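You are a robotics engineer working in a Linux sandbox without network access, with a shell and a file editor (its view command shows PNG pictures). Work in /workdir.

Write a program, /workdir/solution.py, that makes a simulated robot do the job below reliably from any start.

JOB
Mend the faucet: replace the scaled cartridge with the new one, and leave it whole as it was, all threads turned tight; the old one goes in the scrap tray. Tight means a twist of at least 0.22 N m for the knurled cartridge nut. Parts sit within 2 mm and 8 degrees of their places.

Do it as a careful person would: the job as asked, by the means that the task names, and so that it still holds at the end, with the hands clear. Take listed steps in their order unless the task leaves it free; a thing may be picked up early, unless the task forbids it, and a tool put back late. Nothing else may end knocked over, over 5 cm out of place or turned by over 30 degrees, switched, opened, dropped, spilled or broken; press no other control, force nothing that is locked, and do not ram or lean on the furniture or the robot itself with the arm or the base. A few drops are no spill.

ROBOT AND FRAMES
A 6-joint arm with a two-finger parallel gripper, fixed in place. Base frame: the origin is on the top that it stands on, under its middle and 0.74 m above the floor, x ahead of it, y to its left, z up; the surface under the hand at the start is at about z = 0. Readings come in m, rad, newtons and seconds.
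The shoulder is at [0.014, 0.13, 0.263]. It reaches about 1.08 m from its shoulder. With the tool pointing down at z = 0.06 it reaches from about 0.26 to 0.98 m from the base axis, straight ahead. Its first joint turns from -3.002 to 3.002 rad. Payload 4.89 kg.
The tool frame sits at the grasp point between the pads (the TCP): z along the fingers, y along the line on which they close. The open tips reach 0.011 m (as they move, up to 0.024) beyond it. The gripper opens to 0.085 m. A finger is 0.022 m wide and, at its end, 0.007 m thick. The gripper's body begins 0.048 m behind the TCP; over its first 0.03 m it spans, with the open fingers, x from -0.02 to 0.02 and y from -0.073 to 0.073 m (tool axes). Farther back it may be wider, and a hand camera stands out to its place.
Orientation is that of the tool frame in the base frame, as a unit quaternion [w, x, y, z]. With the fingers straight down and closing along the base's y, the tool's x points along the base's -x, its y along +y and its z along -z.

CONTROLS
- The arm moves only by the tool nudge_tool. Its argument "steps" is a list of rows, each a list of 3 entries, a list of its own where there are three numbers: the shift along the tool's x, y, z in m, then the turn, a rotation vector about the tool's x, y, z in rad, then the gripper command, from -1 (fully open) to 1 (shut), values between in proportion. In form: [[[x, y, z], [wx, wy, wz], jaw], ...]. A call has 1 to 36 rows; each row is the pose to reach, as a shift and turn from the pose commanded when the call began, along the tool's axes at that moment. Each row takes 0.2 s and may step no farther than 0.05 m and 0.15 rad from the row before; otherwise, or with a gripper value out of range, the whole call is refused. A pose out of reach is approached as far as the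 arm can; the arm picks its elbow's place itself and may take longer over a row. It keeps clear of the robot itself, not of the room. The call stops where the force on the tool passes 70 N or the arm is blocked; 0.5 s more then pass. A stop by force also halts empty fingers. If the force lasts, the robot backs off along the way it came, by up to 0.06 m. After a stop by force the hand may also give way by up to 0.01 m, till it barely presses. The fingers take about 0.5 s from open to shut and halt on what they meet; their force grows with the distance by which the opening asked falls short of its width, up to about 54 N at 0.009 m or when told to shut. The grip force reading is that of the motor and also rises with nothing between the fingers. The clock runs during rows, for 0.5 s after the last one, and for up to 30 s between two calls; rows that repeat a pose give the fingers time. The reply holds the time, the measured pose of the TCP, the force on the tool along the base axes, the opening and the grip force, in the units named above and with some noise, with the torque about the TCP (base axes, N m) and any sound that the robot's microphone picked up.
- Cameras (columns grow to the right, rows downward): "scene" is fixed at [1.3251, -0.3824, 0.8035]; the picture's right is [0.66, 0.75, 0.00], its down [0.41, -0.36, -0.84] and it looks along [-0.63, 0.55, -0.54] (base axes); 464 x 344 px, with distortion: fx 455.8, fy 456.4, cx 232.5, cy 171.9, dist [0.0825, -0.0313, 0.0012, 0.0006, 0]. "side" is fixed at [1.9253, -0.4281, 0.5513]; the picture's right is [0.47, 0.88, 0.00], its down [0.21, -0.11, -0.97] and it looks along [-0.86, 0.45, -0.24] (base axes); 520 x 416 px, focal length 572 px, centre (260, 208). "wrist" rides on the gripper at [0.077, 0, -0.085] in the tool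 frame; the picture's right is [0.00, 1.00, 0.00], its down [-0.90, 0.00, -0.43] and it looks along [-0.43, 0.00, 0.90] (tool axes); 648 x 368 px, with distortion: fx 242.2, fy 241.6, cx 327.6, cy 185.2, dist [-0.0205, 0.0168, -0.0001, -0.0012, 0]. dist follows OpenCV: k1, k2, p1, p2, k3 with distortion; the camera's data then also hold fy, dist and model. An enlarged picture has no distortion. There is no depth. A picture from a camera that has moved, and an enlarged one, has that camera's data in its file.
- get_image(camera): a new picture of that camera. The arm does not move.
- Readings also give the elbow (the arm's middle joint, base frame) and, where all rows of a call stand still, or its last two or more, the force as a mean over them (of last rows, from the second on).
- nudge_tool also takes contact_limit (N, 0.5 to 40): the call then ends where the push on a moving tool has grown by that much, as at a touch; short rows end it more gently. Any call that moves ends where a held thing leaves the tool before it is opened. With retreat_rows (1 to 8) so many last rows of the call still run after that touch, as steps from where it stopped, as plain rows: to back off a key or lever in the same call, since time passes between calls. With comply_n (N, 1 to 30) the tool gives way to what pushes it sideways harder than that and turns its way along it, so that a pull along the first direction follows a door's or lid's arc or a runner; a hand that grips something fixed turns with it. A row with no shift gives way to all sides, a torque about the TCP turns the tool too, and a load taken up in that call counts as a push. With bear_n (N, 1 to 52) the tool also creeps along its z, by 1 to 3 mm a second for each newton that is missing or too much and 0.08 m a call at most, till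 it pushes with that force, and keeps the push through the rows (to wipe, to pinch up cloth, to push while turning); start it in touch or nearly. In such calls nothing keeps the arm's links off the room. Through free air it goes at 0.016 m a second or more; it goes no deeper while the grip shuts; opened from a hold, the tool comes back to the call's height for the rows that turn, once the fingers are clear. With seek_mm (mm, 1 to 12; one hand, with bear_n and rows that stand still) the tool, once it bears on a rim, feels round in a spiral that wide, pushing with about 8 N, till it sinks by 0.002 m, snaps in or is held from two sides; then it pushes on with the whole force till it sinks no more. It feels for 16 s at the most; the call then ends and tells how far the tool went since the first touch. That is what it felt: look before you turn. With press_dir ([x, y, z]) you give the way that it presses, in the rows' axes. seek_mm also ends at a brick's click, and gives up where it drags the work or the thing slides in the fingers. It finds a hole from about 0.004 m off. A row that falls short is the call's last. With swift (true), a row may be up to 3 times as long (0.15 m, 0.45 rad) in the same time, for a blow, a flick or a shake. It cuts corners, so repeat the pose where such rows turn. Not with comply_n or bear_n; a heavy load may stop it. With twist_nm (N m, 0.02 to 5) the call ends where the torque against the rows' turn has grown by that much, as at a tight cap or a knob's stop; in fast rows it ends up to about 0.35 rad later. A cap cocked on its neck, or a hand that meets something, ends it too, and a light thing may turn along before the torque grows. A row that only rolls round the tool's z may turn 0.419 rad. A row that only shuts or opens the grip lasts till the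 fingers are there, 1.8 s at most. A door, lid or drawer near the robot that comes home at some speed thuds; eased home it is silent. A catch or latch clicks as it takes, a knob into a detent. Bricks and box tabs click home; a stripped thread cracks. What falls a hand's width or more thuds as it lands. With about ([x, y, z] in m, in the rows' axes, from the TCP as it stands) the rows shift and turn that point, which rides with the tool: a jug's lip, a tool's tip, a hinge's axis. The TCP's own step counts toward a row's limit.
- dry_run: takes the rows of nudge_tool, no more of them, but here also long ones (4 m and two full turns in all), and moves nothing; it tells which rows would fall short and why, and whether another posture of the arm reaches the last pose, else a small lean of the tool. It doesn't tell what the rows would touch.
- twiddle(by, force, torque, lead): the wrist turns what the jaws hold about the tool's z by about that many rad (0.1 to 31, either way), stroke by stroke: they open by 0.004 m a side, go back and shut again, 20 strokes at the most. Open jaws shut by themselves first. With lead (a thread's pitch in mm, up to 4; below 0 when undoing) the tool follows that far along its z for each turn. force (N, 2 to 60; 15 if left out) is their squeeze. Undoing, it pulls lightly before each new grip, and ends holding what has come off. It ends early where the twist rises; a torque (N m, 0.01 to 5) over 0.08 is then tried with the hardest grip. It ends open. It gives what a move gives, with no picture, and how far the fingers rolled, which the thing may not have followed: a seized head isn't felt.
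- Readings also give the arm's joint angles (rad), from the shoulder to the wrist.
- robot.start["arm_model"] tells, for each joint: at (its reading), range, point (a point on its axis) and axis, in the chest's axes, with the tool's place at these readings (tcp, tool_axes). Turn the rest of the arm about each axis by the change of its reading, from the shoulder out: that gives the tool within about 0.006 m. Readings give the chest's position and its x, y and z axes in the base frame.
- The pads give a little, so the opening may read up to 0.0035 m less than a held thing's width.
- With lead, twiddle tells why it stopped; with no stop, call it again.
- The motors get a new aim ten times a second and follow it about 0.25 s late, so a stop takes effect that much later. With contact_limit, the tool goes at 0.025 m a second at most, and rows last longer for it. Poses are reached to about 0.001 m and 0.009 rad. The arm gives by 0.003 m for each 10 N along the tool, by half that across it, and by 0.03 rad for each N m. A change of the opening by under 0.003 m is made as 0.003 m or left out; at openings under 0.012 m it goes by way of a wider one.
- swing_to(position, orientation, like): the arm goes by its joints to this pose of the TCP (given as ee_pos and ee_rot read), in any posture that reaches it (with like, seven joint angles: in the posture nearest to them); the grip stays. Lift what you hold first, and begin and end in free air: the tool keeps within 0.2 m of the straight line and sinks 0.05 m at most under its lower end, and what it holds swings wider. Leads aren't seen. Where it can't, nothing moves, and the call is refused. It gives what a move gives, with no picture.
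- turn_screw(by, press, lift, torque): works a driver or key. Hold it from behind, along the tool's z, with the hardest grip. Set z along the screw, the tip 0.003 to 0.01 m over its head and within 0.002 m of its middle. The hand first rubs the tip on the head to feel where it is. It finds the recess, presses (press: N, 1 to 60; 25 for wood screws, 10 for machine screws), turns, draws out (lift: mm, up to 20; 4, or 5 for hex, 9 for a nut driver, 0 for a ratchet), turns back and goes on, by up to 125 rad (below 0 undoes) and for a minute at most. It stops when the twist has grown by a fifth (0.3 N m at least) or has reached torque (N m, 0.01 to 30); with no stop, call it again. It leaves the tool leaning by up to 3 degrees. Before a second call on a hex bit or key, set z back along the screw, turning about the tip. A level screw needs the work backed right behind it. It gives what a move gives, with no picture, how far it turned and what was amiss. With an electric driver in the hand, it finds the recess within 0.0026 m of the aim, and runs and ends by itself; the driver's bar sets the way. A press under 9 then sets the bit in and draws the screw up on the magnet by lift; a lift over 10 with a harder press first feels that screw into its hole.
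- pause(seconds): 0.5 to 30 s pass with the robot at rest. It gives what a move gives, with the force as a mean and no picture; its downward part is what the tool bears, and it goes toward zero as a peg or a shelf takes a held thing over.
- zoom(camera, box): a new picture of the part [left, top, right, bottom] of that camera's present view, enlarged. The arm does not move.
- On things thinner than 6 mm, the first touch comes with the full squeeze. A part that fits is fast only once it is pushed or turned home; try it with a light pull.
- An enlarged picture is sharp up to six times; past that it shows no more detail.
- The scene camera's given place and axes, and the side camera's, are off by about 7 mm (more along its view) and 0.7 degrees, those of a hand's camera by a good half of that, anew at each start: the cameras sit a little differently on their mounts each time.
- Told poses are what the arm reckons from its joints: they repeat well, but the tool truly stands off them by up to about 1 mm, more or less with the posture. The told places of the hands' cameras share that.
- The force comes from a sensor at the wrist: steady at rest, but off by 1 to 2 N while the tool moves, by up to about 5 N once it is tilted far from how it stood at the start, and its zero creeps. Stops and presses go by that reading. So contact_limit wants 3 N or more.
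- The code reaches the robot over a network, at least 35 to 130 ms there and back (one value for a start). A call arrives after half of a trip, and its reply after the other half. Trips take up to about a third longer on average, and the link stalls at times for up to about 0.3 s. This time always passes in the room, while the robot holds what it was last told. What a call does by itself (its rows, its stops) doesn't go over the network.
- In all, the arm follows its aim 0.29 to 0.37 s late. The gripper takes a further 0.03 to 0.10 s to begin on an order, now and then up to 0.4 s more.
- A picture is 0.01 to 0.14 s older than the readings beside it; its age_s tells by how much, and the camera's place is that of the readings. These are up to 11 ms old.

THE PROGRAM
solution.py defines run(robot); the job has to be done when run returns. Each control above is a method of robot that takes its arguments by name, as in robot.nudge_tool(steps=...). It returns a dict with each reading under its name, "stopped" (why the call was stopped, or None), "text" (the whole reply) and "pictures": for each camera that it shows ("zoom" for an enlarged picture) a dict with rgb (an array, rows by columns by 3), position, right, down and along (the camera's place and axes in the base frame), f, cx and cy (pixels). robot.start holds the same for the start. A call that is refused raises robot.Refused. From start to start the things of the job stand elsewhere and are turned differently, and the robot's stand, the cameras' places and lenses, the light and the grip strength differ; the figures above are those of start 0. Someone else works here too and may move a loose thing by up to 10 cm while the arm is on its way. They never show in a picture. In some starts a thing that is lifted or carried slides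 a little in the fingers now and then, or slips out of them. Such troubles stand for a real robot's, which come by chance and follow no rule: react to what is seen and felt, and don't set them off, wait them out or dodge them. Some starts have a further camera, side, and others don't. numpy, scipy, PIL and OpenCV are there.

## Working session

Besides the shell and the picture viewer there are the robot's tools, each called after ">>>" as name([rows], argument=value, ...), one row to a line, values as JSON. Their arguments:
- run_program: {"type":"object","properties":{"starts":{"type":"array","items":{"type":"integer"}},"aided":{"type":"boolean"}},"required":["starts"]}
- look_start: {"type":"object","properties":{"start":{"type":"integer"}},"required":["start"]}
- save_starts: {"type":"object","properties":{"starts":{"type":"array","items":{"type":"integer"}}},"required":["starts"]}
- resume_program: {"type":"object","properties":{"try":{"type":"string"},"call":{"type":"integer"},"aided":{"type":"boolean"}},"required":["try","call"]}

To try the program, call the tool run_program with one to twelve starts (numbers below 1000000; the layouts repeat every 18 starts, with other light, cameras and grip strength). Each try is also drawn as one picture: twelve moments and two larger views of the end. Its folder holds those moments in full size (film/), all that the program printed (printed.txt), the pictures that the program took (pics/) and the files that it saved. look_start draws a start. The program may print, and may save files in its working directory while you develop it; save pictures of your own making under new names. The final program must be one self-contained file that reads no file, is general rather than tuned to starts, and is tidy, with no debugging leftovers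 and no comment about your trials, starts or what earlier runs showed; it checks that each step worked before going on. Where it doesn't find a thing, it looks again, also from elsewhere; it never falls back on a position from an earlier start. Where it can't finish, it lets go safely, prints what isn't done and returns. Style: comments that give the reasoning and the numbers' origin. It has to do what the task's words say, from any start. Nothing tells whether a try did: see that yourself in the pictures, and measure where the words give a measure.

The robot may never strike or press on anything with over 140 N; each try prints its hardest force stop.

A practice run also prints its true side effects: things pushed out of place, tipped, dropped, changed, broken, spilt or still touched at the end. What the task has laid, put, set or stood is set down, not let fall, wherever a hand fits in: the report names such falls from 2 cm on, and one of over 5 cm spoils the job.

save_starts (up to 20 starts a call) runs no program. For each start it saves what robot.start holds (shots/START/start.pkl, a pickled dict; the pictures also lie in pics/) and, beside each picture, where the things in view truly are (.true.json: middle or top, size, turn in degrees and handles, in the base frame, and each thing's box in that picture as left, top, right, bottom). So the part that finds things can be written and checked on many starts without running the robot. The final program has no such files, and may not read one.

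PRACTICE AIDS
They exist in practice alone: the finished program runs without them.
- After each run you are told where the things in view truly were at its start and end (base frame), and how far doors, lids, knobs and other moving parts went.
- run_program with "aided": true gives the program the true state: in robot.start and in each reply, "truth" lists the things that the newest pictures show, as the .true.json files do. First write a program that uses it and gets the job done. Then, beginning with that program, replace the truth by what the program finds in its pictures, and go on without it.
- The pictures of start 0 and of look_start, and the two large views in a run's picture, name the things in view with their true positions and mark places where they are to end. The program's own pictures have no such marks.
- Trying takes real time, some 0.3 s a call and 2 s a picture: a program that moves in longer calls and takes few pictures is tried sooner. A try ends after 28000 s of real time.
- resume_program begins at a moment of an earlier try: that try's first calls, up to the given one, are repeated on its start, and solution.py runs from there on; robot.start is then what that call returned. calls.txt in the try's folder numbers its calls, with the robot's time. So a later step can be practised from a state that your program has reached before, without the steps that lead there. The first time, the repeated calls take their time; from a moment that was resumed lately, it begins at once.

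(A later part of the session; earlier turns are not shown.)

```bash
cd /workdir && ls && wc -l src/*.py && cat build.sh && cat src/g_job.py
```

```text
__pycache__
build.sh
old
pics
runs
shots
solution.py
src
start0
tools
view
   171 src/a_geom.py
    96 src/arm.py
    90 src/b_parts.py
   148 src/c_view.py
   232 src/d_find.py
    66 src/dev.py
     6 src/e1.py
    43 src/e2.py
    42 src/e3.py
    36 src/e4.py
   129 src/e5.py
    13 src/e6.py
   213 src/e_arm.py
    58 src/f_bench.py
   529 src/g_job.py
    45 src/v0.py
    19 src/x1.py
    12 src/x2.py
    24 src/y_drop.py
    90 src/z_dev.py
  2062 total
#!/bin/bash
# build.sh [extra dev files...]
cd /workdir; cat src/[a-g]_*.py "$@" > solution.py; python -m py_compile solution.py && wc -l solution.py


# ---------------------------------------------------------------- seeing with the arm

SEEN = 0.55     # edge score from which a shape counts as seen: right shapes reach 0.6 to 0.9, wrong ones about 0.4


class Lookout:
    """Moves the camera and keeps the bench up to date."""

    def __init__(self, arm):
        self.arm, self.bench, self.first_views = arm, None, []

    def overviews(self, centre, azimuth):
        """The camera looks past the fingers, so two opposite views are needed to cover the board."""
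        views = []
        for side in sorted((azimuth, azimuth + np.pi), key=lambda a: abs(wrap(a - self.arm.aim.azimuth))):
            self.arm.over(centre, OVERVIEW, side, back=-0.03)
            views.append(self.arm.look())
        return views

    def board_guesses(self):
        """Likely places of the board in the fixed camera's picture, then places all round the arm."""
        view = View(self.arm.robot.get_image(camera="scene")["pictures"]["scene"])
        yield from [pose for _, pose in find_boards(view, (0.3, 0), 1.0) if 0.25 < np.hypot(*pose.p[:2]) < 0.95][:3]
        for bearing in np.array([0, 40, -40, 80, -80]) * DEG:
            yield Pose(0.55 * unit(bearing), turn(z=bearing))

    def faucet_in(self, views, centre):
        """The faucet's rough pose, if both views show its plate at one place."""
        (score, pose), (other_score, other) = (find_plate(view, centre) for view in views)
        if min(score, other_score) > 0.5 and apart(pose.p, other.p) < 0.035:
            return pose + (other.p - pose.p) / 2
        return None

    def survey(self):
        """Finds the board and what is on it, and how the wrist camera truly sits."""
        arm = self.arm
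        for guess in self.board_guesses():
            wide = self.overviews(guess.p, guess.azimuth + np.pi / 2)
            faucet = self.faucet_in(wide, guess.p)
            if faucet:
                break
        else:
            raise Setback("the faucet is nowhere in sight")
        close = []
        for angle, z, back in ((-1.6, 0.22, 0.07), (-0.8, 0.2, 0), (1.6, 0.22, 0.07), (2.4, 0.2, 0)):
            arm.over(faucet.p, z, arm.azimuth_for(faucet.p, angle), back)
            close.append(arm.zoom(at(faucet.p, 0.14), 0.09))
        mount, faucet, score = calibrate(wide + close, arm.mount, faucet)
        if score < 0.42:
            raise Setback("the views of the faucet don't agree")
        arm.mount = mount
        _, board = max((find_boards(view, faucet.p, 0.5)[0] for view in wide), key=first)
        board, _ = polish(wide, BOARD, board, ON_FLOOR, (8 * MM, 5 * MM, 3 * MM))
        score, tray = max((find_tray(view, board.p) for view in wide), key=first)
        if score < 0.45:
            raise Setback("the scrap tray isn't in sight")
        self.bench = Bench(board, faucet, tray, find_leaflet(wide, board))
        self.bench.places[NEW] = self.pick_out(NEW, wide, board.p) or self.search(NEW)
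        self.first_views = wide

    def refresh(self, centre, azimuth):
        """Overviews, from which the faucet and the tray are found anew in case they have been moved."""
        bench, views = self.bench, self.overviews(centre, azimuth)
        faucet = self.faucet_in(views, bench.board.p)
        if faucet and apart(faucet.p, bench.faucet.p) > 4 * MM:
            bench.faucet = min(spun(faucet, (0, np.pi)), key=lambda p: abs(wrap(p.azimuth - bench.faucet.azimuth)))
        score, tray = max((find_tray(view, bench.board.p) for view in views), key=first)
        if score > 0.5:
            bench.tray = tray
        return views

    def search(self, part):
        """A loose part's pose. Looks over the board from several sides, then beyond its edges."""
        board, near = self.bench.board, self.arm.tool.p
        for x, y, degrees in ((0, 0, 90), (0, 0, 0), (0.25, 0, 45), (-0.25, 0, 135), (0, 0.15, 20), (0, -0.15, 160)):
            centre = board([x, y, 0])
            pose = self.pick_out(part, self.refresh(centre, board.azimuth + degrees * DEG), near)
            if pose:
                return pose
        raise Setback(f"the {part.name} is nowhere in sight")

    def pick_out(self, part, views, near):
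        """Examines the likeliest places in wide views; those far off, or taken by something else, come last.

        What looked the same in the first overviews is some other thing, unless the part was loose then too.
        """
        bench, found = self.bench, []
        room, nearby = bench.gauge(part, 0), grid(1.5 * MM, 4.5 * MM, 4.5 * MM, 0)
        for view in views:
            for score, pose in propose(view, part, bench.board.p, bench.floor):
                if part is not NEW:
                    score -= max(old.scores(part.rough, pose, nearby, 1.2 * MM).max() for old in self.first_views)
                middle = part.middle(pose)
                crowding = min(0, room(np.vstack([[(*middle, part.radius)], line_of_sight(middle, view.camera.p)])))
                if score > 0.15:
                    found.append((score + 5 * crowding - 0.5 * apart(middle, near), pose))
        poses = (self.examine(part, part.middle(pose)) for _, pose in distinct(found, 25 * MM)[:3])
        return next(filter(None, poses), None)

    def examine(self, part, point):
        """The part's pose in whatever attitude, from a slanting and a plumb view; None if it isn't at the point."""
        arm, room = self.arm, self.bench.gauge(part, 0)
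        azimuth = max(arm.aim.azimuth + np.arange(12) * np.pi / 6,
                      key=lambda a: min(0.02, room(line_of_sight(point, at(point + 0.18 * unit(a), 0.4)))))
        views = []
        for back in (-0.10, 0.077):
            arm.over(point, CLEAR, azimuth, back)
            views.append(arm.zoom(point, 0.15 if part is LEVER else 0.11))
        pose, score = find_resting(views, part, point, self.bench.floors(point))
        return pose if score > SEEN - 0.05 and looks_like(views[1], part, pose) else None

    def confirm(self, part, pose):
        """A standing part's exact pose from where the hand is; None if it isn't within 5 mm of `pose`."""
        view = self.arm.zoom(part.middle(pose), 0.085)
        pose, score = find_standing([view], part.shape, pose, 5 * MM, np.arange(-6, 7, 2) * DEG * part.keyed)
        return pose if score > SEEN else None

    def sight_faucet(self, azimuth, back=0.0, aside=0.0):
        """A close view of the faucet, whose pose is brought up to date by its plate."""
        arm, bench = self.arm, self.bench
        for attempt in range(3):
            if attempt:
                self.refresh(bench.board.p, bench.board.azimuth + attempt * np.pi / 2)
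            arm.over(bench.faucet.p, CARRY, azimuth, back, aside)
            view = arm.zoom(at(bench.faucet.p, 0.055), 0.16)
            pose, score = find_standing([view], FOOT, bench.faucet, 6 * MM, np.array([-2, 0, 2]) * DEG)
            if score > 0.45:
                bench.faucet = pose
                return view
        raise Setback("the faucet isn't where it was")

    def on_faucet(self, part, azimuth):
        """The part's pose if it is on the faucet, in its seat or stuck above it; else None."""
        view, bench = self.sight_faucet(azimuth), self.bench
        view.blockers.append((faucet_shape(under(part)), bench.faucet))
        heights = np.outer(np.arange(-1, 26, 0.5) * MM, UP)
        pose, _ = best_pose([view], part.shape, [bench.seat(part)], heights, 0.5 * MM)
        pose, score = polish([view], part.shape, pose, (0.3 * MM, 0.3 * MM, 2 * MM, 2 * DEG, 2 * DEG, 5 * DEG))
        # The nut has much the same edges as the sleeve that goes over it, but it is brass.
        return pose if score > 0.45 and not (part is SLEEVE and looks_like(view, NUT, bench.seat(NUT))) else None

    def in_hand(self, part, grip):
        """The held part's pose in the tool frame; None if it can't be made out."""
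        view = self.arm.zoom(self.arm.tool(part.middle(grip)), 0.065 if part is NEW else 0.09)
        grip, score = find_in_hand(view, part, grip)
        return grip if score > 0.45 else None

    def sight_tray(self, azimuth):
        """Brings the tray's pose up to date from nearby."""
        arm, bench = self.arm, self.bench
        arm.over(bench.tray.p, 0.26, azimuth, back=0.06)
        score, tray = find_tray(arm.look(), bench.tray.p)
        if score > 0.5:
            bench.tray = tray
        else:
            self.refresh(bench.board.p, azimuth + np.pi / 2)


# ---------------------------------------------------------------- handling

def upright_grips(part):
    """The part's poses in the tool frame for a grip from above."""
    return [Pose(part.hold * UP, down(2 * np.pi * k / part.sides)).inverse() for k in range(part.sides)]


def side_grip(part, azimuth, lean, tilts):
    """The part's pose in the tool frame for a pinch across its axis, by a tool that leans so when it is upright.

    The tips pass the waist by 10 mm, or by less where their corners would else come within 2 mm of the
    floor at one of the `tilts`.
    """
    R, depth = down(azimuth, lean), 10 * MM
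    for tilt in tilts:
        rest = part.resting(tilt)
        x, _, z = (rest.R @ R)[2]
        if z > -np.cos(52 * DEG):
            return None
        depth = min(depth, (rest(part.waist * UP)[2] - 2 * MM - 11 * MM * abs(x)) / -z)
    return Pose(part.waist * UP - (finger_reach(2 * part.radius) - depth) * R[:, 2], R).inverse()


class Job:
    """The steps of the job. `held` is the part in the fingers and `grip` its pose in the tool frame."""

    def __init__(self, robot):
        self.arm = Arm(robot)
        self.lookout = Lookout(self.arm)
        self.held, self.grip, self.home = None, None, self.arm.tool

    @property
    def bench(self):
        return self.lookout.bench

    def merit(self, room, part, pose, grips):
        """The room round the part and the hand, up to 3 cm, less a little for turning the wrist."""
        tools = [pose * grip.inverse() for grip in grips]
        if not all(self.arm.suits(tool) for tool in tools):
            return -1.0
        balls = [self.arm.balls(tool, part.opening) for tool in tools]
        return (min(room(np.vstack(balls + [placed(part.balls, pose)])), 0.03)
                - 0.0005 * abs(self.arm.posture(tools[0])[0] - self.arm.wrist))

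    def best_in_reach(self, plans):
        """Of (merit, pose, grip, ...) plans the best one to which the arm has a way."""
        for plan in sorted(plans, key=first, reverse=True)[:60]:
            if plan[0] > -0.5 and self.arm.route(plan[1] * plan[2].inverse()):
                return plan[1:]
        raise Setback("the hand has no way to the place")

    def free_place(self, part, rest, grips):
        """A place on the board for the part in the attitude `rest`, near the faucet and with room for these grips."""
        bench = self.bench
        room = bench.gauge(part, BOARD_TOP)
        # Nearer than 0.4 m the arm can't always look down on a place.
        spots = [spot for spot in bench.board(grid(0.02, 0.2, 0.1, 0))
                 if bench.floors(spot) == [BOARD_TOP] and np.hypot(*spot[:2]) > 0.4]
        poses = [Pose(spot, turn(z=azimuth)) * rest for spot in spots for azimuth in np.arange(12) * np.pi / 6]
        return self.best_in_reach((self.merit(room, part, pose, grips) - 0.04 * apart(pose.p, bench.faucet.p), pose, grips[0])
                                  for pose in poses if covers(bench.board, BOARD_SIZE, pose(part.balls[-1, :3]), 0.02))[0]

    def close_on(self, part, pose, grip, widths):
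        """Comes down round the part with the fingers open and grips it."""
        arm = self.arm
        arm.travel(pose * grip.inverse())
        arm.grip(0)
        if not widths[0] - 3 * MM < arm.gap < widths[1] + 2 * MM:
            raise Setback(f"the fingers didn't close on the {part.name}")
        self.held, self.grip = part, grip

    def release(self):
        if self.held:
            self.held, part = None, self.held
            self.arm.grip(part.opening)

    def set_down(self, pose):
        """Lowers the held part until it touches. It may have slid in the fingers, so the height is loose."""
        arm, part, tool = self.arm, self.held, pose * self.grip.inverse()
        arm.travel(tool + 0.025 * UP)
        if arm.lower(tool.p[2] - 0.018, 3):
            raise Setback(f"nothing took the {part.name}'s weight")
        self.release()
        arm.rise(tool.p[2] + 0.055)

    def stand(self, pose):
        """Sets the held part down upright and sees that it stands there."""
        part = self.held
        self.set_down(pose)
        # The new cartridge is only put down after trouble, and then its key is looked at afresh.
        seen = part is not NEW and self.lookout.confirm(part, pose) or self.lookout.examine(part, part.middle(pose))
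        if not seen:
            raise Setback(f"the {part.name} isn't where it was put")
        self.bench.places[part] = seen

    def park(self):
        self.stand(self.free_place(self.held, Pose(), [self.grip]))

    def tip(self, part):
        """Stands a lying part up with a leaning hand. Where that has no room, or a quarter turn isn't enough,
        it first lays the part flat at a free place."""
        arm, bench, seen = self.arm, self.bench, self.bench.places.pop(part)
        room = bench.gauge(part, bench.floor(part.middle(seen)))
        waist = seen(part.waist * UP)
        azimuths = np.arange(12) * np.pi / 6 if seen.tilt > 165 * DEG else [heading(seen.R[:, 2])]
        frames = [turn(z=azimuth) @ turn(y=seen.tilt) for azimuth in azimuths]
        poses = [Pose(waist - part.waist * R[:, 2], R) for R in frames]
        plans = []
        for goal, bonus in ((0, 0.03), (np.pi / 2, 0)):
            for azimuth, lean in itertools.product((0, np.pi), np.arange(-150, 151, 5) * DEG):
                grip = side_grip(part, azimuth, lean, (seen.tilt, goal))
                if grip and (part.resting(goal) * grip.inverse()).R[2, 0] > -np.sin(42 * DEG):
                    for pose in poses:
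                        tool = pose * grip.inverse()
                        merit = min(room(arm.balls(tool, part.span)), 0.02) if arm.suits(tool) else -1
                        if goal or merit > 5 * MM:
                            plans.append((merit + bonus - 0.002 * tool.R[2, 2], pose, grip, goal))
        pose, grip, goal = self.best_in_reach(plans)
        arm.opening = part.span
        self.close_on(part, pose, grip, (2 * part.radius, 2 * part.radius + 3 * MM))
        next_grips = [side_grip(part, np.pi, -40 * DEG, (goal, 0))] if goal else []
        place = self.free_place(part, part.resting(goal), [grip] + next_grips)
        self.set_down(place)
        bench.places[part] = self.lookout.examine(part, part.middle(place)) or self.lookout.search(part)

    def pick(self, part):
        """Grips a standing part from a side that also suits its seat."""
        arm, bench, pose = self.arm, self.bench, self.bench.places.pop(part)
        room = bench.gauge(part, pose.p[2])
        _, grip = self.best_in_reach((self.merit(room, part, pose, [grip])
                                      - 0.1 * (not arm.suits(bench.seat(part) * grip.inverse())), pose, grip)
                                     for grip in upright_grips(part))
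        arm.opening = part.opening
        arm.travel(pose * grip.inverse() + 0.05 * UP)
        seen = self.lookout.confirm(part, pose)
        if not seen:
            raise Setback(f"the {part.name} isn't where it was")
        self.close_on(part, seen, grip, (part.width, part.width))

    def unscrew(self):
        """Full sweeps of the wrist, following the 1.5 mm pitch, until a light pull meets no thread."""
        arm = self.arm
        for _ in range(8):
            arm.grip(NUT.opening)
            arm.roll(WRIST_RANGE)
            zero = arm.force[2]
            arm.grip(0)
            arm.lift(1 * MM)
            arm.roll(-WRIST_RANGE)
            arm.lift(3 * MM)
            if arm.force[2] > zero - 3 and arm.lift(12 * MM, 2 * MM, contact_limit=8):
                return
            arm.lift(-3 * MM)
        self.release()
        raise Setback("the nut doesn't come off")

    def take_off(self, part, pose, grip):
        arm = self.arm
        self.close_on(part, pose, grip, (part.width, part.width))
        if part is NUT:
            self.unscrew()
        else:
            # Slowly, so that the part pops off before the faucet would lift.
            arm.lift(12 * MM, 3 * MM)

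    def seat_grip(self, part):
        """The grip on a seated part that needs the least turn of the wrist; the nut is taken near the wrist's stop."""
        arm, seat = self.arm, self.bench.seat(part)
        angle = WRIST_RANGE if part is NUT else arm.wrist
        return min((grip for grip in upright_grips(part) if arm.suits(seat * grip.inverse())),
                   key=lambda grip: abs(arm.posture(seat * grip.inverse())[0] - angle))

    def take(self, part):
        """Ends with the part upright in the fingers, wherever it was."""
        arm, bench = self.arm, self.bench
        if self.held is part:
            return
        if part not in bench.places:
            grip, arm.opening = self.seat_grip(part), part.opening
            pose = self.lookout.on_faucet(part, (bench.seat(part) * grip.inverse()).azimuth)
            if pose:
                self.take_off(part, Pose(at(bench.faucet.p, pose.p[2]), bench.faucet.R), grip)
                return
            bench.places[part] = self.lookout.search(part)
        for _ in range(4):
            if bench.places[part].tilt < 12 * DEG:
                self.pick(part)
                return
            self.tip(part)
        raise Setback(f"the {part.name} won't stand")

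    def remove(self, part):
        self.take(part)
        self.park()

    def scrap(self):
        self.take(OLD)
        bench = self.bench
        self.lookout.sight_tray(self.arm.aim.azimuth)
        room = bench.gauge(OLD, TRAY_RIM)
        poses = spun(Pose(at(bench.tray.p, TRAY_FLOOR), bench.tray.R), np.arange(12) * np.pi / 6)
        self.stand(self.best_in_reach((self.merit(room, OLD, pose, [self.grip]), pose, self.grip) for pose in poses)[0])

    def offer(self, part):
        """Brings the part down on its seat, making up for any slide in the fingers, and gives the tool's pose there."""
        arm, bench, lookout = self.arm, self.bench, self.lookout
        for _ in range(4):
            self.take(part)
            # A nut has no front, and its first stroke begins at the wrist's far end.
            spins = [0] if part is not NUT else np.arange(24) * np.pi / 12
            seat = min(spun(bench.seat(part), spins), key=lambda p: abs(arm.posture(p * self.grip.inverse())[0] + STROKE))
            spin = seat.azimuth - bench.faucet.azimuth
            # From here the faucet shows beside the held part.
            view = lookout.sight_faucet((seat * self.grip.inverse()).azimuth, back=0.03, aside=0.045)
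            bench.faucet, _ = polish([view], faucet_shape(under(part)), bench.faucet, ON_FLOOR)
            grip = lookout.in_hand(part, self.grip)
            tool = grip and spun(bench.seat(part), [spin])[0] * grip.inverse()
            # A part that has slid far up would let the fingertips land first.
            if grip and arm.suits(tool) and grip.p[2] > part.hold - 5 * MM and grip.tilt > 172 * DEG:
                break
            self.park()
        else:
            raise Setback(f"the {part.name} doesn't stay straight in the fingers")
        self.grip, arm.sounds = grip, ""
        arm.travel(Pose(at(tool.p, CARRY), tool.R))
        bottom, play = tool.p[2] - 5 * MM, 6 * MM
        arm.lower(bottom, 5)
        if arm.tool.p[2] > tool.p[2] + play:
            arm.lower(bottom, 12)
        if arm.tool.p[2] > tool.p[2] + play:
            arm.rows([arm.aim] * 2, bear_n=10, seek_mm=3)
            arm.aim = arm.tool
            arm.lower(bottom, 5)
        if arm.tool.p[2] > tool.p[2] + play:
            raise Setback(f"the {part.name} catches on the way in")

    def press(self, most):
        """Pushes down until the part snaps in or the force is `most`.

        The arm gives 3 mm for 10 N, so a step adds about 6 N. Sideways it gives half as much; yielding by
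        that keeps the push straight.
        """
        arm = self.arm
        for _ in range(most // 4):
            if arm.snapped or arm.force[2] > most:
                break
            arm.move(arm.aim + at(0.15 * MM * arm.force, -2 * MM), loaded=True)

    def push_home(self, part):
        """The pads slide on chrome from about 20 N on; what needs more is pressed with the fingertips."""
        arm = self.arm
        self.press(18)
        self.release()
        # The tips have to straddle the stem that stands out of the sleeve.
        gap = 22 * MM if part is SLEEVE else 0.0
        touch = self.bench.seat(part)((part.height + finger_reach(gap)) * UP)
        for _ in range(2):
            if arm.snapped:
                return
            arm.travel(Pose(touch + 0.02 * UP, down(arm.aim.azimuth)))
            arm.grip(gap)
            arm.lower(touch[2] - 5 * MM, 5)
            self.press(55)
            arm.move(arm.tool + 0.5 * MM * UP, 3 * MM, loaded=True)
            arm.grip(part.opening)
        if not arm.snapped:
            raise Setback(f"the {part.name} doesn't snap in")

    def draw_tight(self, zero):
        """Turns on in steps worth 0.1 N m each, until the nut has twice borne well over the 0.22 N m asked for.

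        The twist is read right after a step, as it fades while the pads creep.
        """
        arm, borne = self.arm, 0
        for _ in range(12):
            if borne < 2 and arm.wrist < WRIST_RANGE:
                arm.roll(arm.wrist + 0.04, 0.02)
                borne += arm.torque[2] - zero > 0.42
        return borne == 2

    def tighten(self):
        """Screws the nut down, each stroke with a fresh, centred grip and a light push along the thread."""
        arm, turned, tight = self.arm, 0.0, False
        height = arm.tool.p[2] - self.grip.p[2] + NUT.hold
        self.release()
        arm.travel(Pose(at(self.bench.faucet.p, height), down(arm.aim.azimuth)))
        while not tight and turned < 10 * np.pi:
            arm.roll(-STROKE)
            zero = arm.torque[2]
            arm.grip(0)
            arm.lift((-1 if turned else -2) * MM)
            # In slow rows the stop comes before the faucet itself would turn, which takes about 1 N m.
            tight = not arm.roll(STROKE, 0.12, twist_nm=0.25) and self.draw_tight(zero)
            turned += arm.wrist + STROKE
            arm.grip(NUT.opening)
        # The thread takes three turns; a nut that is fast much sooner is cocked.
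        if not tight or turned < 3 * np.pi:
            raise Setback("the nut didn't run down tight")

    def fit(self, part):
        arm, bench = self.arm, self.bench
        self.offer(part)
        if part is NUT:
            self.tighten()
        elif part is NEW:
            self.release()
        else:
            self.push_home(part)
        for swing in (0, np.pi / 2, np.pi):
            pose = self.lookout.on_faucet(part, arm.aim.azimuth + swing)
            if pose and np.linalg.norm(pose.p - bench.seat(part).p) < 1.5 * MM:
                return
        raise Setback(f"the {part.name} isn't seated")

    def check_scrap(self):
        """Sees that the old cartridge is in the tray, and puts it there if it isn't."""
        bench, lookout = self.bench, self.lookout
        lookout.sight_tray(self.arm.aim.azimuth)
        last = bench.places.pop(OLD, bench.tray)
        bench.places[OLD] = lookout.examine(OLD, OLD.middle(last)) or lookout.search(OLD)
        if not covers(bench.tray, TRAY_SIZE, OLD.middle(bench.places[OLD]), 0.01):
            self.scrap()

    def recover(self):
        """Frees the hand after a setback; a part that is still held is put on the board."""
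        arm = self.arm
        if self.held and arm.gap < self.held.width - 4 * MM:
            self.held = None
        if not self.held:
            arm.grip(min(arm.gap + 0.012, FULL_OPENING))
        arm.rise()
        if self.held:
            self.park()

    def leave(self):
        """Takes the empty hand back to where it began, high over everything."""
        self.recover()
        self.arm.travel(Pose(at(self.home.p, max(self.home.p[2], OVERVIEW)), self.home.R))

    def persist(self, step, attempts=6):
        for attempt in range(attempts):
            try:
                if attempt:
                    self.recover()
                step()
                return True
            except Setback as setback:
                print(f"Setback: {setback}")
                if isinstance(setback, Slipped):
                    self.held = None
        return False


def run(robot):
    job = Job(robot)
    steps = [("find the faucet, the tray and the new cartridge", job.lookout.survey),
             ("take the lever off", lambda: job.remove(LEVER)),
             ("take the sleeve off", lambda: job.remove(SLEEVE)),
             ("unscrew the nut", lambda: job.remove(NUT)),
             ("put the scaled cartridge in the scrap tray", job.scrap),
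             ("put the new cartridge in", lambda: job.fit(NEW)),
             ("screw the nut tight", lambda: job.fit(NUT)),
             ("put the sleeve back", lambda: job.fit(SLEEVE)),
             ("put the lever back", lambda: job.fit(LEVER)),
             ("check the scrap tray", job.check_scrap)]
    while steps and job.persist(steps[0][1]):
        steps.pop(0)
    job.persist(job.leave)
    print("Not done: " + "; ".join(name for name, _ in steps) if steps else "The faucet is mended.")
```

```bash
cd /workdir && cat src/a_geom.py src/b_parts.py src/c_view.py
```

```text
import copy
import itertools
from operator import itemgetter

import cv2
import numpy as np
from scipy.optimize import least_squares
from scipy.spatial.transform import Rotation

MM = 0.001
DEG = np.pi / 180
UP = np.array([0.0, 0.0, 1.0])
first, second = itemgetter(0), itemgetter(1)


# ---------------------------------------------------------------- geometry

def unit(azimuth):
    return np.array([np.cos(azimuth), np.sin(azimuth), 0.0])


def heading(vector):
    return np.arctan2(vector[1], vector[0])


def wrap(angle):
    return (angle + np.pi) % (2 * np.pi) - np.pi


def at(point, z):
    return np.array([point[0], point[1], z])


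def apart(a, b):
    """Distance between two points as seen from above."""
    return np.hypot(a[0] - b[0], a[1] - b[1])


def turn(x=0.0, y=0.0, z=0.0):
    return Rotation.from_rotvec([x, y, z]).as_matrix()


def rotvec(R):
    return Rotation.from_matrix(R).as_rotvec()


def down(azimuth, lean=0.0):
    """Tool axes with the fingers down and the camera towards `azimuth`; a lean raises the camera's side."""
    return turn(z=azimuth) @ turn(x=np.pi) @ turn(y=lean)


def grid(step, *reach):
    """All offsets within +-reach along each of the axes."""
    ticks = [step * np.arange(-round(r / step), round(r / step) + 1) for r in reach]
    return np.stack(np.meshgrid(*ticks, indexing="ij"), -1).reshape(-1, len(reach))


class Pose:
    """A position p and axes R (as columns). Calling it carries points out of its frame."""

    def __init__(self, p=(0, 0, 0), R=np.eye(3)):
        self.p, self.R = np.array(p, float), np.array(R, float)

    def __call__(self, points):
        return np.asarray(points, float) @ self.R.T + self.p

    def __mul__(self, other):
        return Pose(self(other.p), self.R @ other.R)

    def __add__(self, shift):
        return Pose(self.p + shift, self.R)

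    def inverse(self):
        return Pose(-self.p @ self.R, self.R.T)

    def changed(self, change):
        """Shifted by change[:3] and turned about its own origin by change[3:], along the outer axes."""
        return Pose(self.p + change[:3], turn(*change[3:]) @ self.R)

    @property
    def azimuth(self):
        return heading(self.R[:, 0])

    @property
    def tilt(self):
        return np.arccos(np.clip(self.R[2, 2], -1, 1))


class Shape:
    """The edges of a rigid thing, given in mm in its own frame.

    tubes: (inner radius, outer radius, bottom, top) about z; they hide edges and have two side lines.
    boxes: (low corner, high corner); they hide edges.
    rings: level circles (radius, z) or (radius, z, x, y).
    paths: chains of straight edges.
    """

    def __init__(self, tubes=(), boxes=(), rings=(), paths=(), spacing=2.5):
        self.tubes, self.boxes = np.reshape(tubes, (-1, 4)) * MM, np.reshape(boxes, (-1, 2, 3)) * MM
        self.spacing = spacing * MM
        pieces = [self.ring(*np.multiply(ring, MM)) for ring in rings]
        pieces += [self.line(a, b) for path in paths for a, b in itertools.pairwise(np.multiply(path, MM))]
        self.fixed = np.concatenate([np.zeros((0, 6))] + pieces)

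    def ring(self, radius, z, x=0.0, y=0.0):
        angle = np.linspace(0, 2 * np.pi, max(16, int(2 * np.pi * radius / self.spacing)), endpoint=False)
        c, s = np.cos(angle), np.sin(angle)
        return np.column_stack([x + radius * c, y + radius * s, z + 0 * c, -s, c, 0 * c])

    def line(self, a, b):
        length = np.linalg.norm(b - a)
        count = max(2, int(length / self.spacing + 0.6))
        points = a + np.outer((np.arange(count) + 0.5) / count, b - a)
        return np.hstack([points, np.tile((b - a) / length, (count, 1))])

    def edges(self, eye):
        """Rows of point and direction for every edge, with the tubes' side lines as seen from `eye`."""
        pieces = [self.fixed]
        for _, radius, bottom, top in self.tubes:
            spread = np.arccos(min(1.0, radius / max(np.hypot(*eye[:2]), 1e-6)))
            for side in (-spread, spread):
                foot = radius * unit(heading(eye) + side)
                pieces.append(self.line(at(foot, bottom), at(foot, top)))
        return np.concatenate(pieces)

    def hides(self, points, eye):
        """Whether the line from each point to the eye cuts a solid. Solids are shrunk so as to spare their own edges."""
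        skin, ray = 0.15 * MM, eye - points + 1e-9
        hidden = np.zeros(len(points), bool)
        for low, high in self.boxes:
            a, b = (low + skin - points) / ray, (high - skin - points) / ray
            hidden |= np.maximum(a, b).min(1) > np.maximum(np.minimum(a, b).max(1), 0)
        flat = (ray[:, :2] ** 2).sum(1)
        nearest = -(points[:, :2] * ray[:, :2]).sum(1) / flat
        miss = (points[:, :2] ** 2).sum(1) - flat * nearest ** 2
        for inner, outer, bottom, top in self.tubes:
            a, b = (bottom + skin - points[:, 2]) / ray[:, 2], (top - skin - points[:, 2]) / ray[:, 2]
            wall, bore = (np.sqrt(np.maximum(r * r - miss, 0) / flat) for r in (outer - skin, inner + skin))
            enter = np.maximum(np.maximum(np.minimum(a, b), nearest - wall), 0)
            leave = np.minimum(np.maximum(a, b), nearest + wall)
            hidden |= (leave > enter) & ~((inner > 0) & (enter > nearest - bore) & (leave < nearest + bore))
        return hidden

    def outline(self, eye):
        """The edges seen from `eye`, less those that run along the line of sight and so show no direction."""
        edges = self.edges(eye)
        ray = eye - edges[:, :3]
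        across = np.abs((ray * edges[:, 3:]).sum(1)) < 0.97 * np.linalg.norm(ray, axis=1)
        return edges[across & ~self.hides(edges[:, :3], eye)]

    def __add__(self, other):
        both = copy.copy(self)
        for name in ("tubes", "boxes", "fixed"):
            setattr(both, name, np.concatenate([getattr(self, name), getattr(other, name)]))
        return both

    def raised(self, z):
        moved = copy.copy(self)
        moved.tubes, moved.boxes = self.tubes + [0, 0, z, z], self.boxes + z * UP
        moved.fixed = self.fixed + [0, 0, z, 0, 0, 0]
        return moved


def rectangle(x0, x1, y0, y1, z):
    return [(x0, y0, z), (x1, y0, z), (x1, y1, z), (x0, y1, z), (x0, y0, z)]



def placed(balls, pose):
    """Rows of (x, y, z, radius) carried out of the pose's frame."""
    return np.column_stack([pose(balls[:, :3]), balls[:, 3]])

# ---------------------------------------------------------------- the things of the job
# Sizes are in mm, measured on enlarged pictures from the wrist camera. A part's origin is the middle of its
# underside, its z the faucet's axis and its x the way the spout points when the part is in place.

BOARD_TOP, PLATE_TOP, TRAY_FLOOR, TRAY_RIM = 12 * MM, 27 * MM, 16 * MM, 34 * MM
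BOARD_SIZE, PLATE_SIZE, TRAY_SIZE = (0.48, 0.28), (0.10, 0.13), (0.10, 0.08)

BOARD = Shape(paths=[rectangle(-240, 240, -140, 140, 0)], spacing=12)
PLATE = Shape(paths=[rectangle(-50, 50, -65, 65, 15)], spacing=5,
              boxes=[((-50, -65, 0), (50, 65, 15)), ((0, -14, 45), (115, 14, 64))])
# The foot is what shows of the body whatever is on it. Its bright flange keeps a fit off the plate's shadow.
FOOT = PLATE + Shape(rings=[(27, 20)], boxes=[((-22, -22, 35), (22, 22, 110))], spacing=1.2)
BODY = PLATE + Shape(tubes=[(0, 23.5, 20, 75.5), (13.7, 16.1, 75.5, 89.6)],
                     rings=[(27, 20), (23.5, 75.5), (16.1, 89.6), (13.7, 89.6)])


class Part:
    """A loose part of the faucet.

    rough, marks: its edges that don't depend on a turn about z, and those that do; shape: all that it shows.
    radius, crown: its radius at the underside and at the top.
    seat: its underside's height over the board when it is in place.
    hold: the TCP's height over its underside in an upright grip; width: the fingers' gap in that grip.
    waist: the height on its axis at which it is pinched when it doesn't stand.
    sides: from how many sides it can be gripped upright.
    balls: spheres (x, y, z, radius) that enclose it.
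    hue: (channel, channel, least log ratio of the two) of its colour, if it has a telling one.
    """

    def __init__(self, name, shape, *, radius, crown, height, seat, hold, width, waist, sides, balls,
                 marks=None, blur=Shape(), hue=None):
        self.name, self.sides, self.hue, self.marks = name, sides, hue, marks
        self.shape, self.rough = shape + (marks or Shape()), shape + blur
        self.radius, self.crown, self.height, self.seat = radius * MM, crown * MM, height * MM, seat * MM
        if marks:
            self.marks = copy.copy(self.shape)
            self.marks.fixed = marks.fixed
        self.hold, self.width, self.waist, self.balls = hold * MM, width * MM, waist * MM, np.array(balls) * MM
        self.keyed = marks is not None
        self.opening = self.span = 2 * self.radius + 14 * MM

    def middle(self, pose):
        return pose([0, 0, self.height / 2])

    def resting(self, tilt, azimuth=0.0):
        """Its pose upright, lying or upside down on a floor at z = 0, with its middle over the origin."""
        R = turn(z=azimuth) @ turn(y=tilt)
        return Pose(max(self.radius * np.sin(tilt), self.height / 2 * abs(np.cos(tilt))) * UP
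                    - self.height / 2 * R[:, 2], R)


def cartridge(name, hue):
    barrel = Shape(tubes=[(0, 12.3, 2, 34.2), (0, 8.4, 34.2, 42)], spacing=1.8,
                   rings=[(12.3, 2), (12.3, 11), (12.3, 34), (11.6, 35), (7.7, 43)])
    stem = Shape(boxes=[((-4, -4, 42), (4, 4, 57))], spacing=1.5,
                 paths=[rectangle(-4, 4, -4, 4, 57.3)] + [[(x, y, 43), (x, y, 57)] for x in (-4, 4) for y in (-4, 4)])
    key = Shape(boxes=[((-3.3, 12, 13), (3.3, 15.7, 28.9))], spacing=1,
                paths=[rectangle(-3.3, 3.3, 12.4, 15.7, 28.9)[1:]] + [[(x, 15.7, 14), (x, 15.7, 28)] for x in (-3.3, 3.3)])
    round_stem = Shape(tubes=[(0, 4.6, 42, 57.7)], rings=[(4.6, 57.7)], spacing=1.8)
    # The tips reach 24 mm past the TCP, so at hold=67 they pinch the square stem just over the collar.
    return Part(name, barrel, marks=stem + key, blur=round_stem, hue=hue, radius=12.5, crown=4, height=58, seat=66,
                hold=67, width=8, waist=21, sides=4, balls=[(0, 0, 10, 16), (0, 0, 28, 16), (0, 0, 50, 9)])


BLUE, BRASS = (2, 0, 0.45), (0, 2, 0.33)
OLD, NEW = cartridge("scaled cartridge", None), cartridge("new cartridge", BLUE)
NUT = Part("cartridge nut", Shape(tubes=[(9.2, 20.2, 0, 22.3)], rings=[(20.1, 22.3), (9.2, 23), (20.2, 0.2)]),
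           hue=BRASS, radius=19.5, crown=19.5, height=23, seat=81, hold=24.5, width=39, waist=11.5, sides=12,
           balls=[(0, 0, 11, 22)])
SLEEVE = Part("sleeve", Shape(tubes=[(10, 23.5, 0, 30)], boxes=[((-14, -14, 0), (14, 14, 32.9))],
                              rings=[(20, 33), (9.9, 33), (23.5, 0)]),
              radius=23, crown=21, height=33, seat=76, hold=27, width=46, waist=16.5, sides=12, balls=[(0, 0, 16, 26)])
HUB = Shape(tubes=[(0, 21, 1.2, 17.5)], boxes=[((-13, -13, 2), (13, 13, 19.3))], rings=[(19, 19.4), (21, 1.2)])
HANDLE = Shape(boxes=[((15, -7, 14), (78, 7, 19))], rings=[(3, 19.4, 6, 4), (3, 19.4, 6, -4)],
               paths=[[(22, -6.5, 19.7), (77, -6.5, 24.7), (77, 6.5, 24.7), (22, 6.5, 19.7)]])
# The lever is gripped high: lower down the fingers would also pinch the wider sleeve under it.
LEVER = Part("lever", HUB, marks=HANDLE, radius=21, crown=19, height=19.4, seat=112, hold=25, width=42, waist=10, sides=2,
             balls=[(0, 0, 10, 22), (35, 0, 19, 11), (53, 0, 20, 11), (71, 0, 22, 11)])


def faucet_shape(parts):
    return sum((part.shape.raised(part.seat) for part in parts), BODY)


def under(part):
    """What is on the body before this part goes on."""
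    order = [NEW, NUT, SLEEVE, LEVER]
    return [] if part is OLD else order[:order.index(part)]


# ---------------------------------------------------------------- pictures

def finger_reach(gap):
    """How far the tips stand beyond the TCP: they swing on an arc from 11 mm (open) to 24 mm (shut)."""
    return np.interp(gap, np.array([0, 25, 45, 60, 85]) * MM, np.array([24.5, 23.5, 21.5, 18.5, 11]) * MM)


def fingers(gap):
    """The pads, links and knuckles as boxes in the tool frame."""
    tip, inner = finger_reach(gap) / MM, gap / 2 / MM - 0.5
    blocks = [(11.5, inner, inner + 8, tip - 22, tip), (11.5, inner, inner + 15, tip - 45, tip - 20),
              (20, inner + 5, inner + 34, tip - 70, tip - 40), (20, 0, 73, -75, -48)]
    return Shape(boxes=[((-x, min(side * y0, side * y1), z0), (x, max(side * y0, side * y1), z1))
                        for x, y0, y1, z0, z1 in blocks for side in (1, -1)])


class View:
    """An undistorted picture and its camera.

    For the wrist camera, `seat` is its told pose in the tool frame and `mount` the correction to that.
    `blockers` are (shape, pose) of things that stand before whatever is looked for.
    """

    def __init__(self, picture, seat=Pose(), mount=Pose()):
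        u, _, vt = np.linalg.svd(np.column_stack([picture["right"], picture["down"], picture["along"]]))
        self.seat, self.tool = seat, Pose(picture["position"], u @ vt) * seat.inverse()
        self.remount(mount)
        self.K = np.array([[picture["f"], 0, picture["cx"]], [0, picture.get("fy", picture["f"]), picture["cy"]],
                           [0, 0, 1]], float)
        self.rgb = np.asarray(picture["rgb"], np.float32)
        valid = np.ones(self.rgb.shape[:2], np.float32)
        if picture.get("dist") is not None:
            self.rgb, valid = (cv2.undistort(a, self.K, np.array(picture["dist"], float)) for a in (self.rgb, valid))
        self.valid = cv2.erode(np.float32(valid > 0.99), np.ones((5, 5)), borderValue=0)
        # An edge counts as half present at a slope of 3 % of the usual brightness per pixel.
        self.faint = 0.03 * max(40.0, float(np.median(self.rgb)))
        self.smooth = cv2.GaussianBlur(self.rgb, (0, 0), 0.7)
        self.blockers, self.fields = [], {}

    def remount(self, mount):
        self.camera = self.tool * mount * self.seat

    def mask(self, shape, pose):
        """Leaves out the pixels that the shape's boxes cover."""
        for low, high in shape.boxes:
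            corners = self.project(pose(list(itertools.product(*zip(low - MM, high + MM)))))
            cv2.fillConvexPoly(self.valid, cv2.convexHull(np.round(corners).astype(np.int32)), 0)

    def rays(self, points):
        return (np.asarray(points, float) - self.camera.p) @ self.camera.R @ self.K.T

    def project(self, points):
        rays = self.rays(points)
        return rays[..., :2] / np.maximum(rays[..., 2:], 0.01)

    def pixel_size(self, point):
        return np.linalg.norm(point - self.camera.p) / self.K[0, 0]

    def sample(self, image, uv):
        uv = np.asarray(uv, np.float32)
        if uv.size == 0:
            return np.zeros(uv.shape[:-1] + image.shape[2:], np.float32)
        flat = uv.reshape(-1, uv.shape[-2], 2)
        values = cv2.remap(image, flat[..., 0], flat[..., 1], cv2.INTER_LINEAR)
        return values.reshape(uv.shape[:-1] + image.shape[2:])

    def sees(self, points):
        return self.sample(self.valid, self.project(points)) > 0.99

    def trace(self, shape, pose):
        """The shape's visible edge points in its own frame, their pixels and the edges' normals there."""
        edges = shape.outline(pose.inverse()(self.camera.p))
        for blocker, place in self.blockers:
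            inward = place.inverse()
            edges = edges[~blocker.hides(inward(pose(edges[:, :3])), inward(self.camera.p))]
        uv = self.project(pose(edges[:, :3]))
        along = self.project(pose(edges[:, :3] + 0.1 * MM * edges[:, 3:])) - uv
        return edges[:, :3], uv, along[:, ::-1] * [1, -1] / (np.linalg.norm(along, axis=1, keepdims=True) + 1e-9)

    def field(self, blur):
        """Per pixel a complex number: its size (0 to 1) is the edge's presence, its angle twice the normal's.

        Doubling the angle drops the sign of the contrast, which on chrome depends on what is mirrored.
        """
        blur = round(max(1.0, blur) * 2) / 2
        if blur not in self.fields:
            dy, dx = np.gradient(cv2.GaussianBlur(self.rgb, (0, 0), 1.0), axis=(0, 1))
            edge = ((dx + 1j * dy) ** 2).sum(2) / ((dx * dx + dy * dy).sum(2) + self.faint ** 2) * self.valid
            if blur > 1:
                edge = cv2.GaussianBlur(edge.real, (0, 0), blur - 0.5) + 1j * cv2.GaussianBlur(edge.imag, (0, 0), blur - 0.5)
            self.fields[blur] = edge.astype(np.complex64)
        return self.fields[blur]

    def scores(self, shape, pose, shifts=np.zeros((1, 3)), slack=0.0):
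        """How well (up to 1) the picture's edges follow the shape at `pose`, for each shift of it."""
        points, _, normal = self.trace(shape, pose)
        field = self.field(slack / self.pixel_size(pose.p))
        start = self.rays(pose(points)).astype(np.float32)
        moved = (shifts @ self.camera.R @ self.K.T).astype(np.float32)
        depth = np.maximum(start[:, 2] + moved[:, 2:], 0.01)
        u, v = (np.clip((start[:, k] + moved[:, k:k + 1]) / depth + 0.5, 0, field.shape[1 - k] - 1).astype(np.int32)
                for k in (0, 1))
        agreement = field[v, u] @ ((normal[:, 0] - 1j * normal[:, 1]) ** 2).astype(np.complex64)
        # Points off the picture don't count against a pose until they are over a third of the outline.
        return agreement.real / np.maximum(self.valid[v, u].sum(1), max(0.67 * len(points), 25))

    def snap(self, uv, normal, reach):
        """The best edge within `reach` pixels across each point: its offset and a weight from 0 to 1."""
        steps = 0.5 * np.arange(-np.ceil(2 * reach) - 3, np.ceil(2 * reach) + 4)
        across = uv[:, None] + steps[:, None] * normal[:, None]
        along = (normal[:, ::-1] * [1, -1])[:, None]
        profile = np.mean([self.sample(self.smooth, across + k * along) for k in (-1.5, 0, 1.5)], 0)
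        slope = np.linalg.norm(profile[:, 2:] - profile[:, :-2], axis=2)
        left, middle, right = slope[:, :-2], slope[:, 1:-1], slope[:, 2:]
        clear = self.sample(self.valid, across[:, 2:-2]) > 0.99
        worth = middle ** 2 / (middle ** 2 + (2 * self.faint) ** 2) * ((middle > left) & (middle >= right) & clear)
        worth *= np.exp(-(steps[2:-2] / reach) ** 2)
        best = np.arange(len(uv)), worth.argmax(1)
        between = 0.25 * (right - left)[best] / np.maximum((2 * middle - left - right)[best], 1e-6)
        return steps[2:-2][best[1]] + np.clip(between, -0.25, 0.25), worth[best]


def fit(arrange, doubt, reaches, sightings=None):
    """The parameters x for which the (view, shape, pose) triples of arrange(x) lie on the pictures' edges.

    `doubt` is how far from zero each parameter may plausibly be. Each round looks for edges within one of
    `reaches`; the first may start from `sightings`, the poses at which each shape was found on its own.
    """
    doubt = np.asarray(doubt, float)
    x = np.zeros(len(doubt))
    for reach in reaches:
        marks = []
        for k, (view, shape, pose) in enumerate(arrange(x * doubt)):
            points, uv, normal = view.trace(shape, sightings[k] if sightings else pose)
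            offset, weight = view.snap(uv, normal, max(1.5, reach / view.pixel_size(pose.p)))
            marks.append((points, uv + offset[:, None] * normal, normal, np.sqrt(weight)))
        spread, sightings = 20.0 if sightings else max(0.7, reach / MM), None

        def misfit(x):
            # The arctangent keeps a wrong edge from pulling harder than one that is `spread` pixels off.
            rows = [weight * spread * np.arctan(((view.project(pose(points)) - goal) * normal).sum(1) / spread)
                    for (view, _, pose), (points, goal, normal, weight) in zip(arrange(x * doubt), marks)]
            return np.concatenate(rows + [x])

        x = least_squares(misfit, x, max_nfev=20).x
    return x * doubt
```

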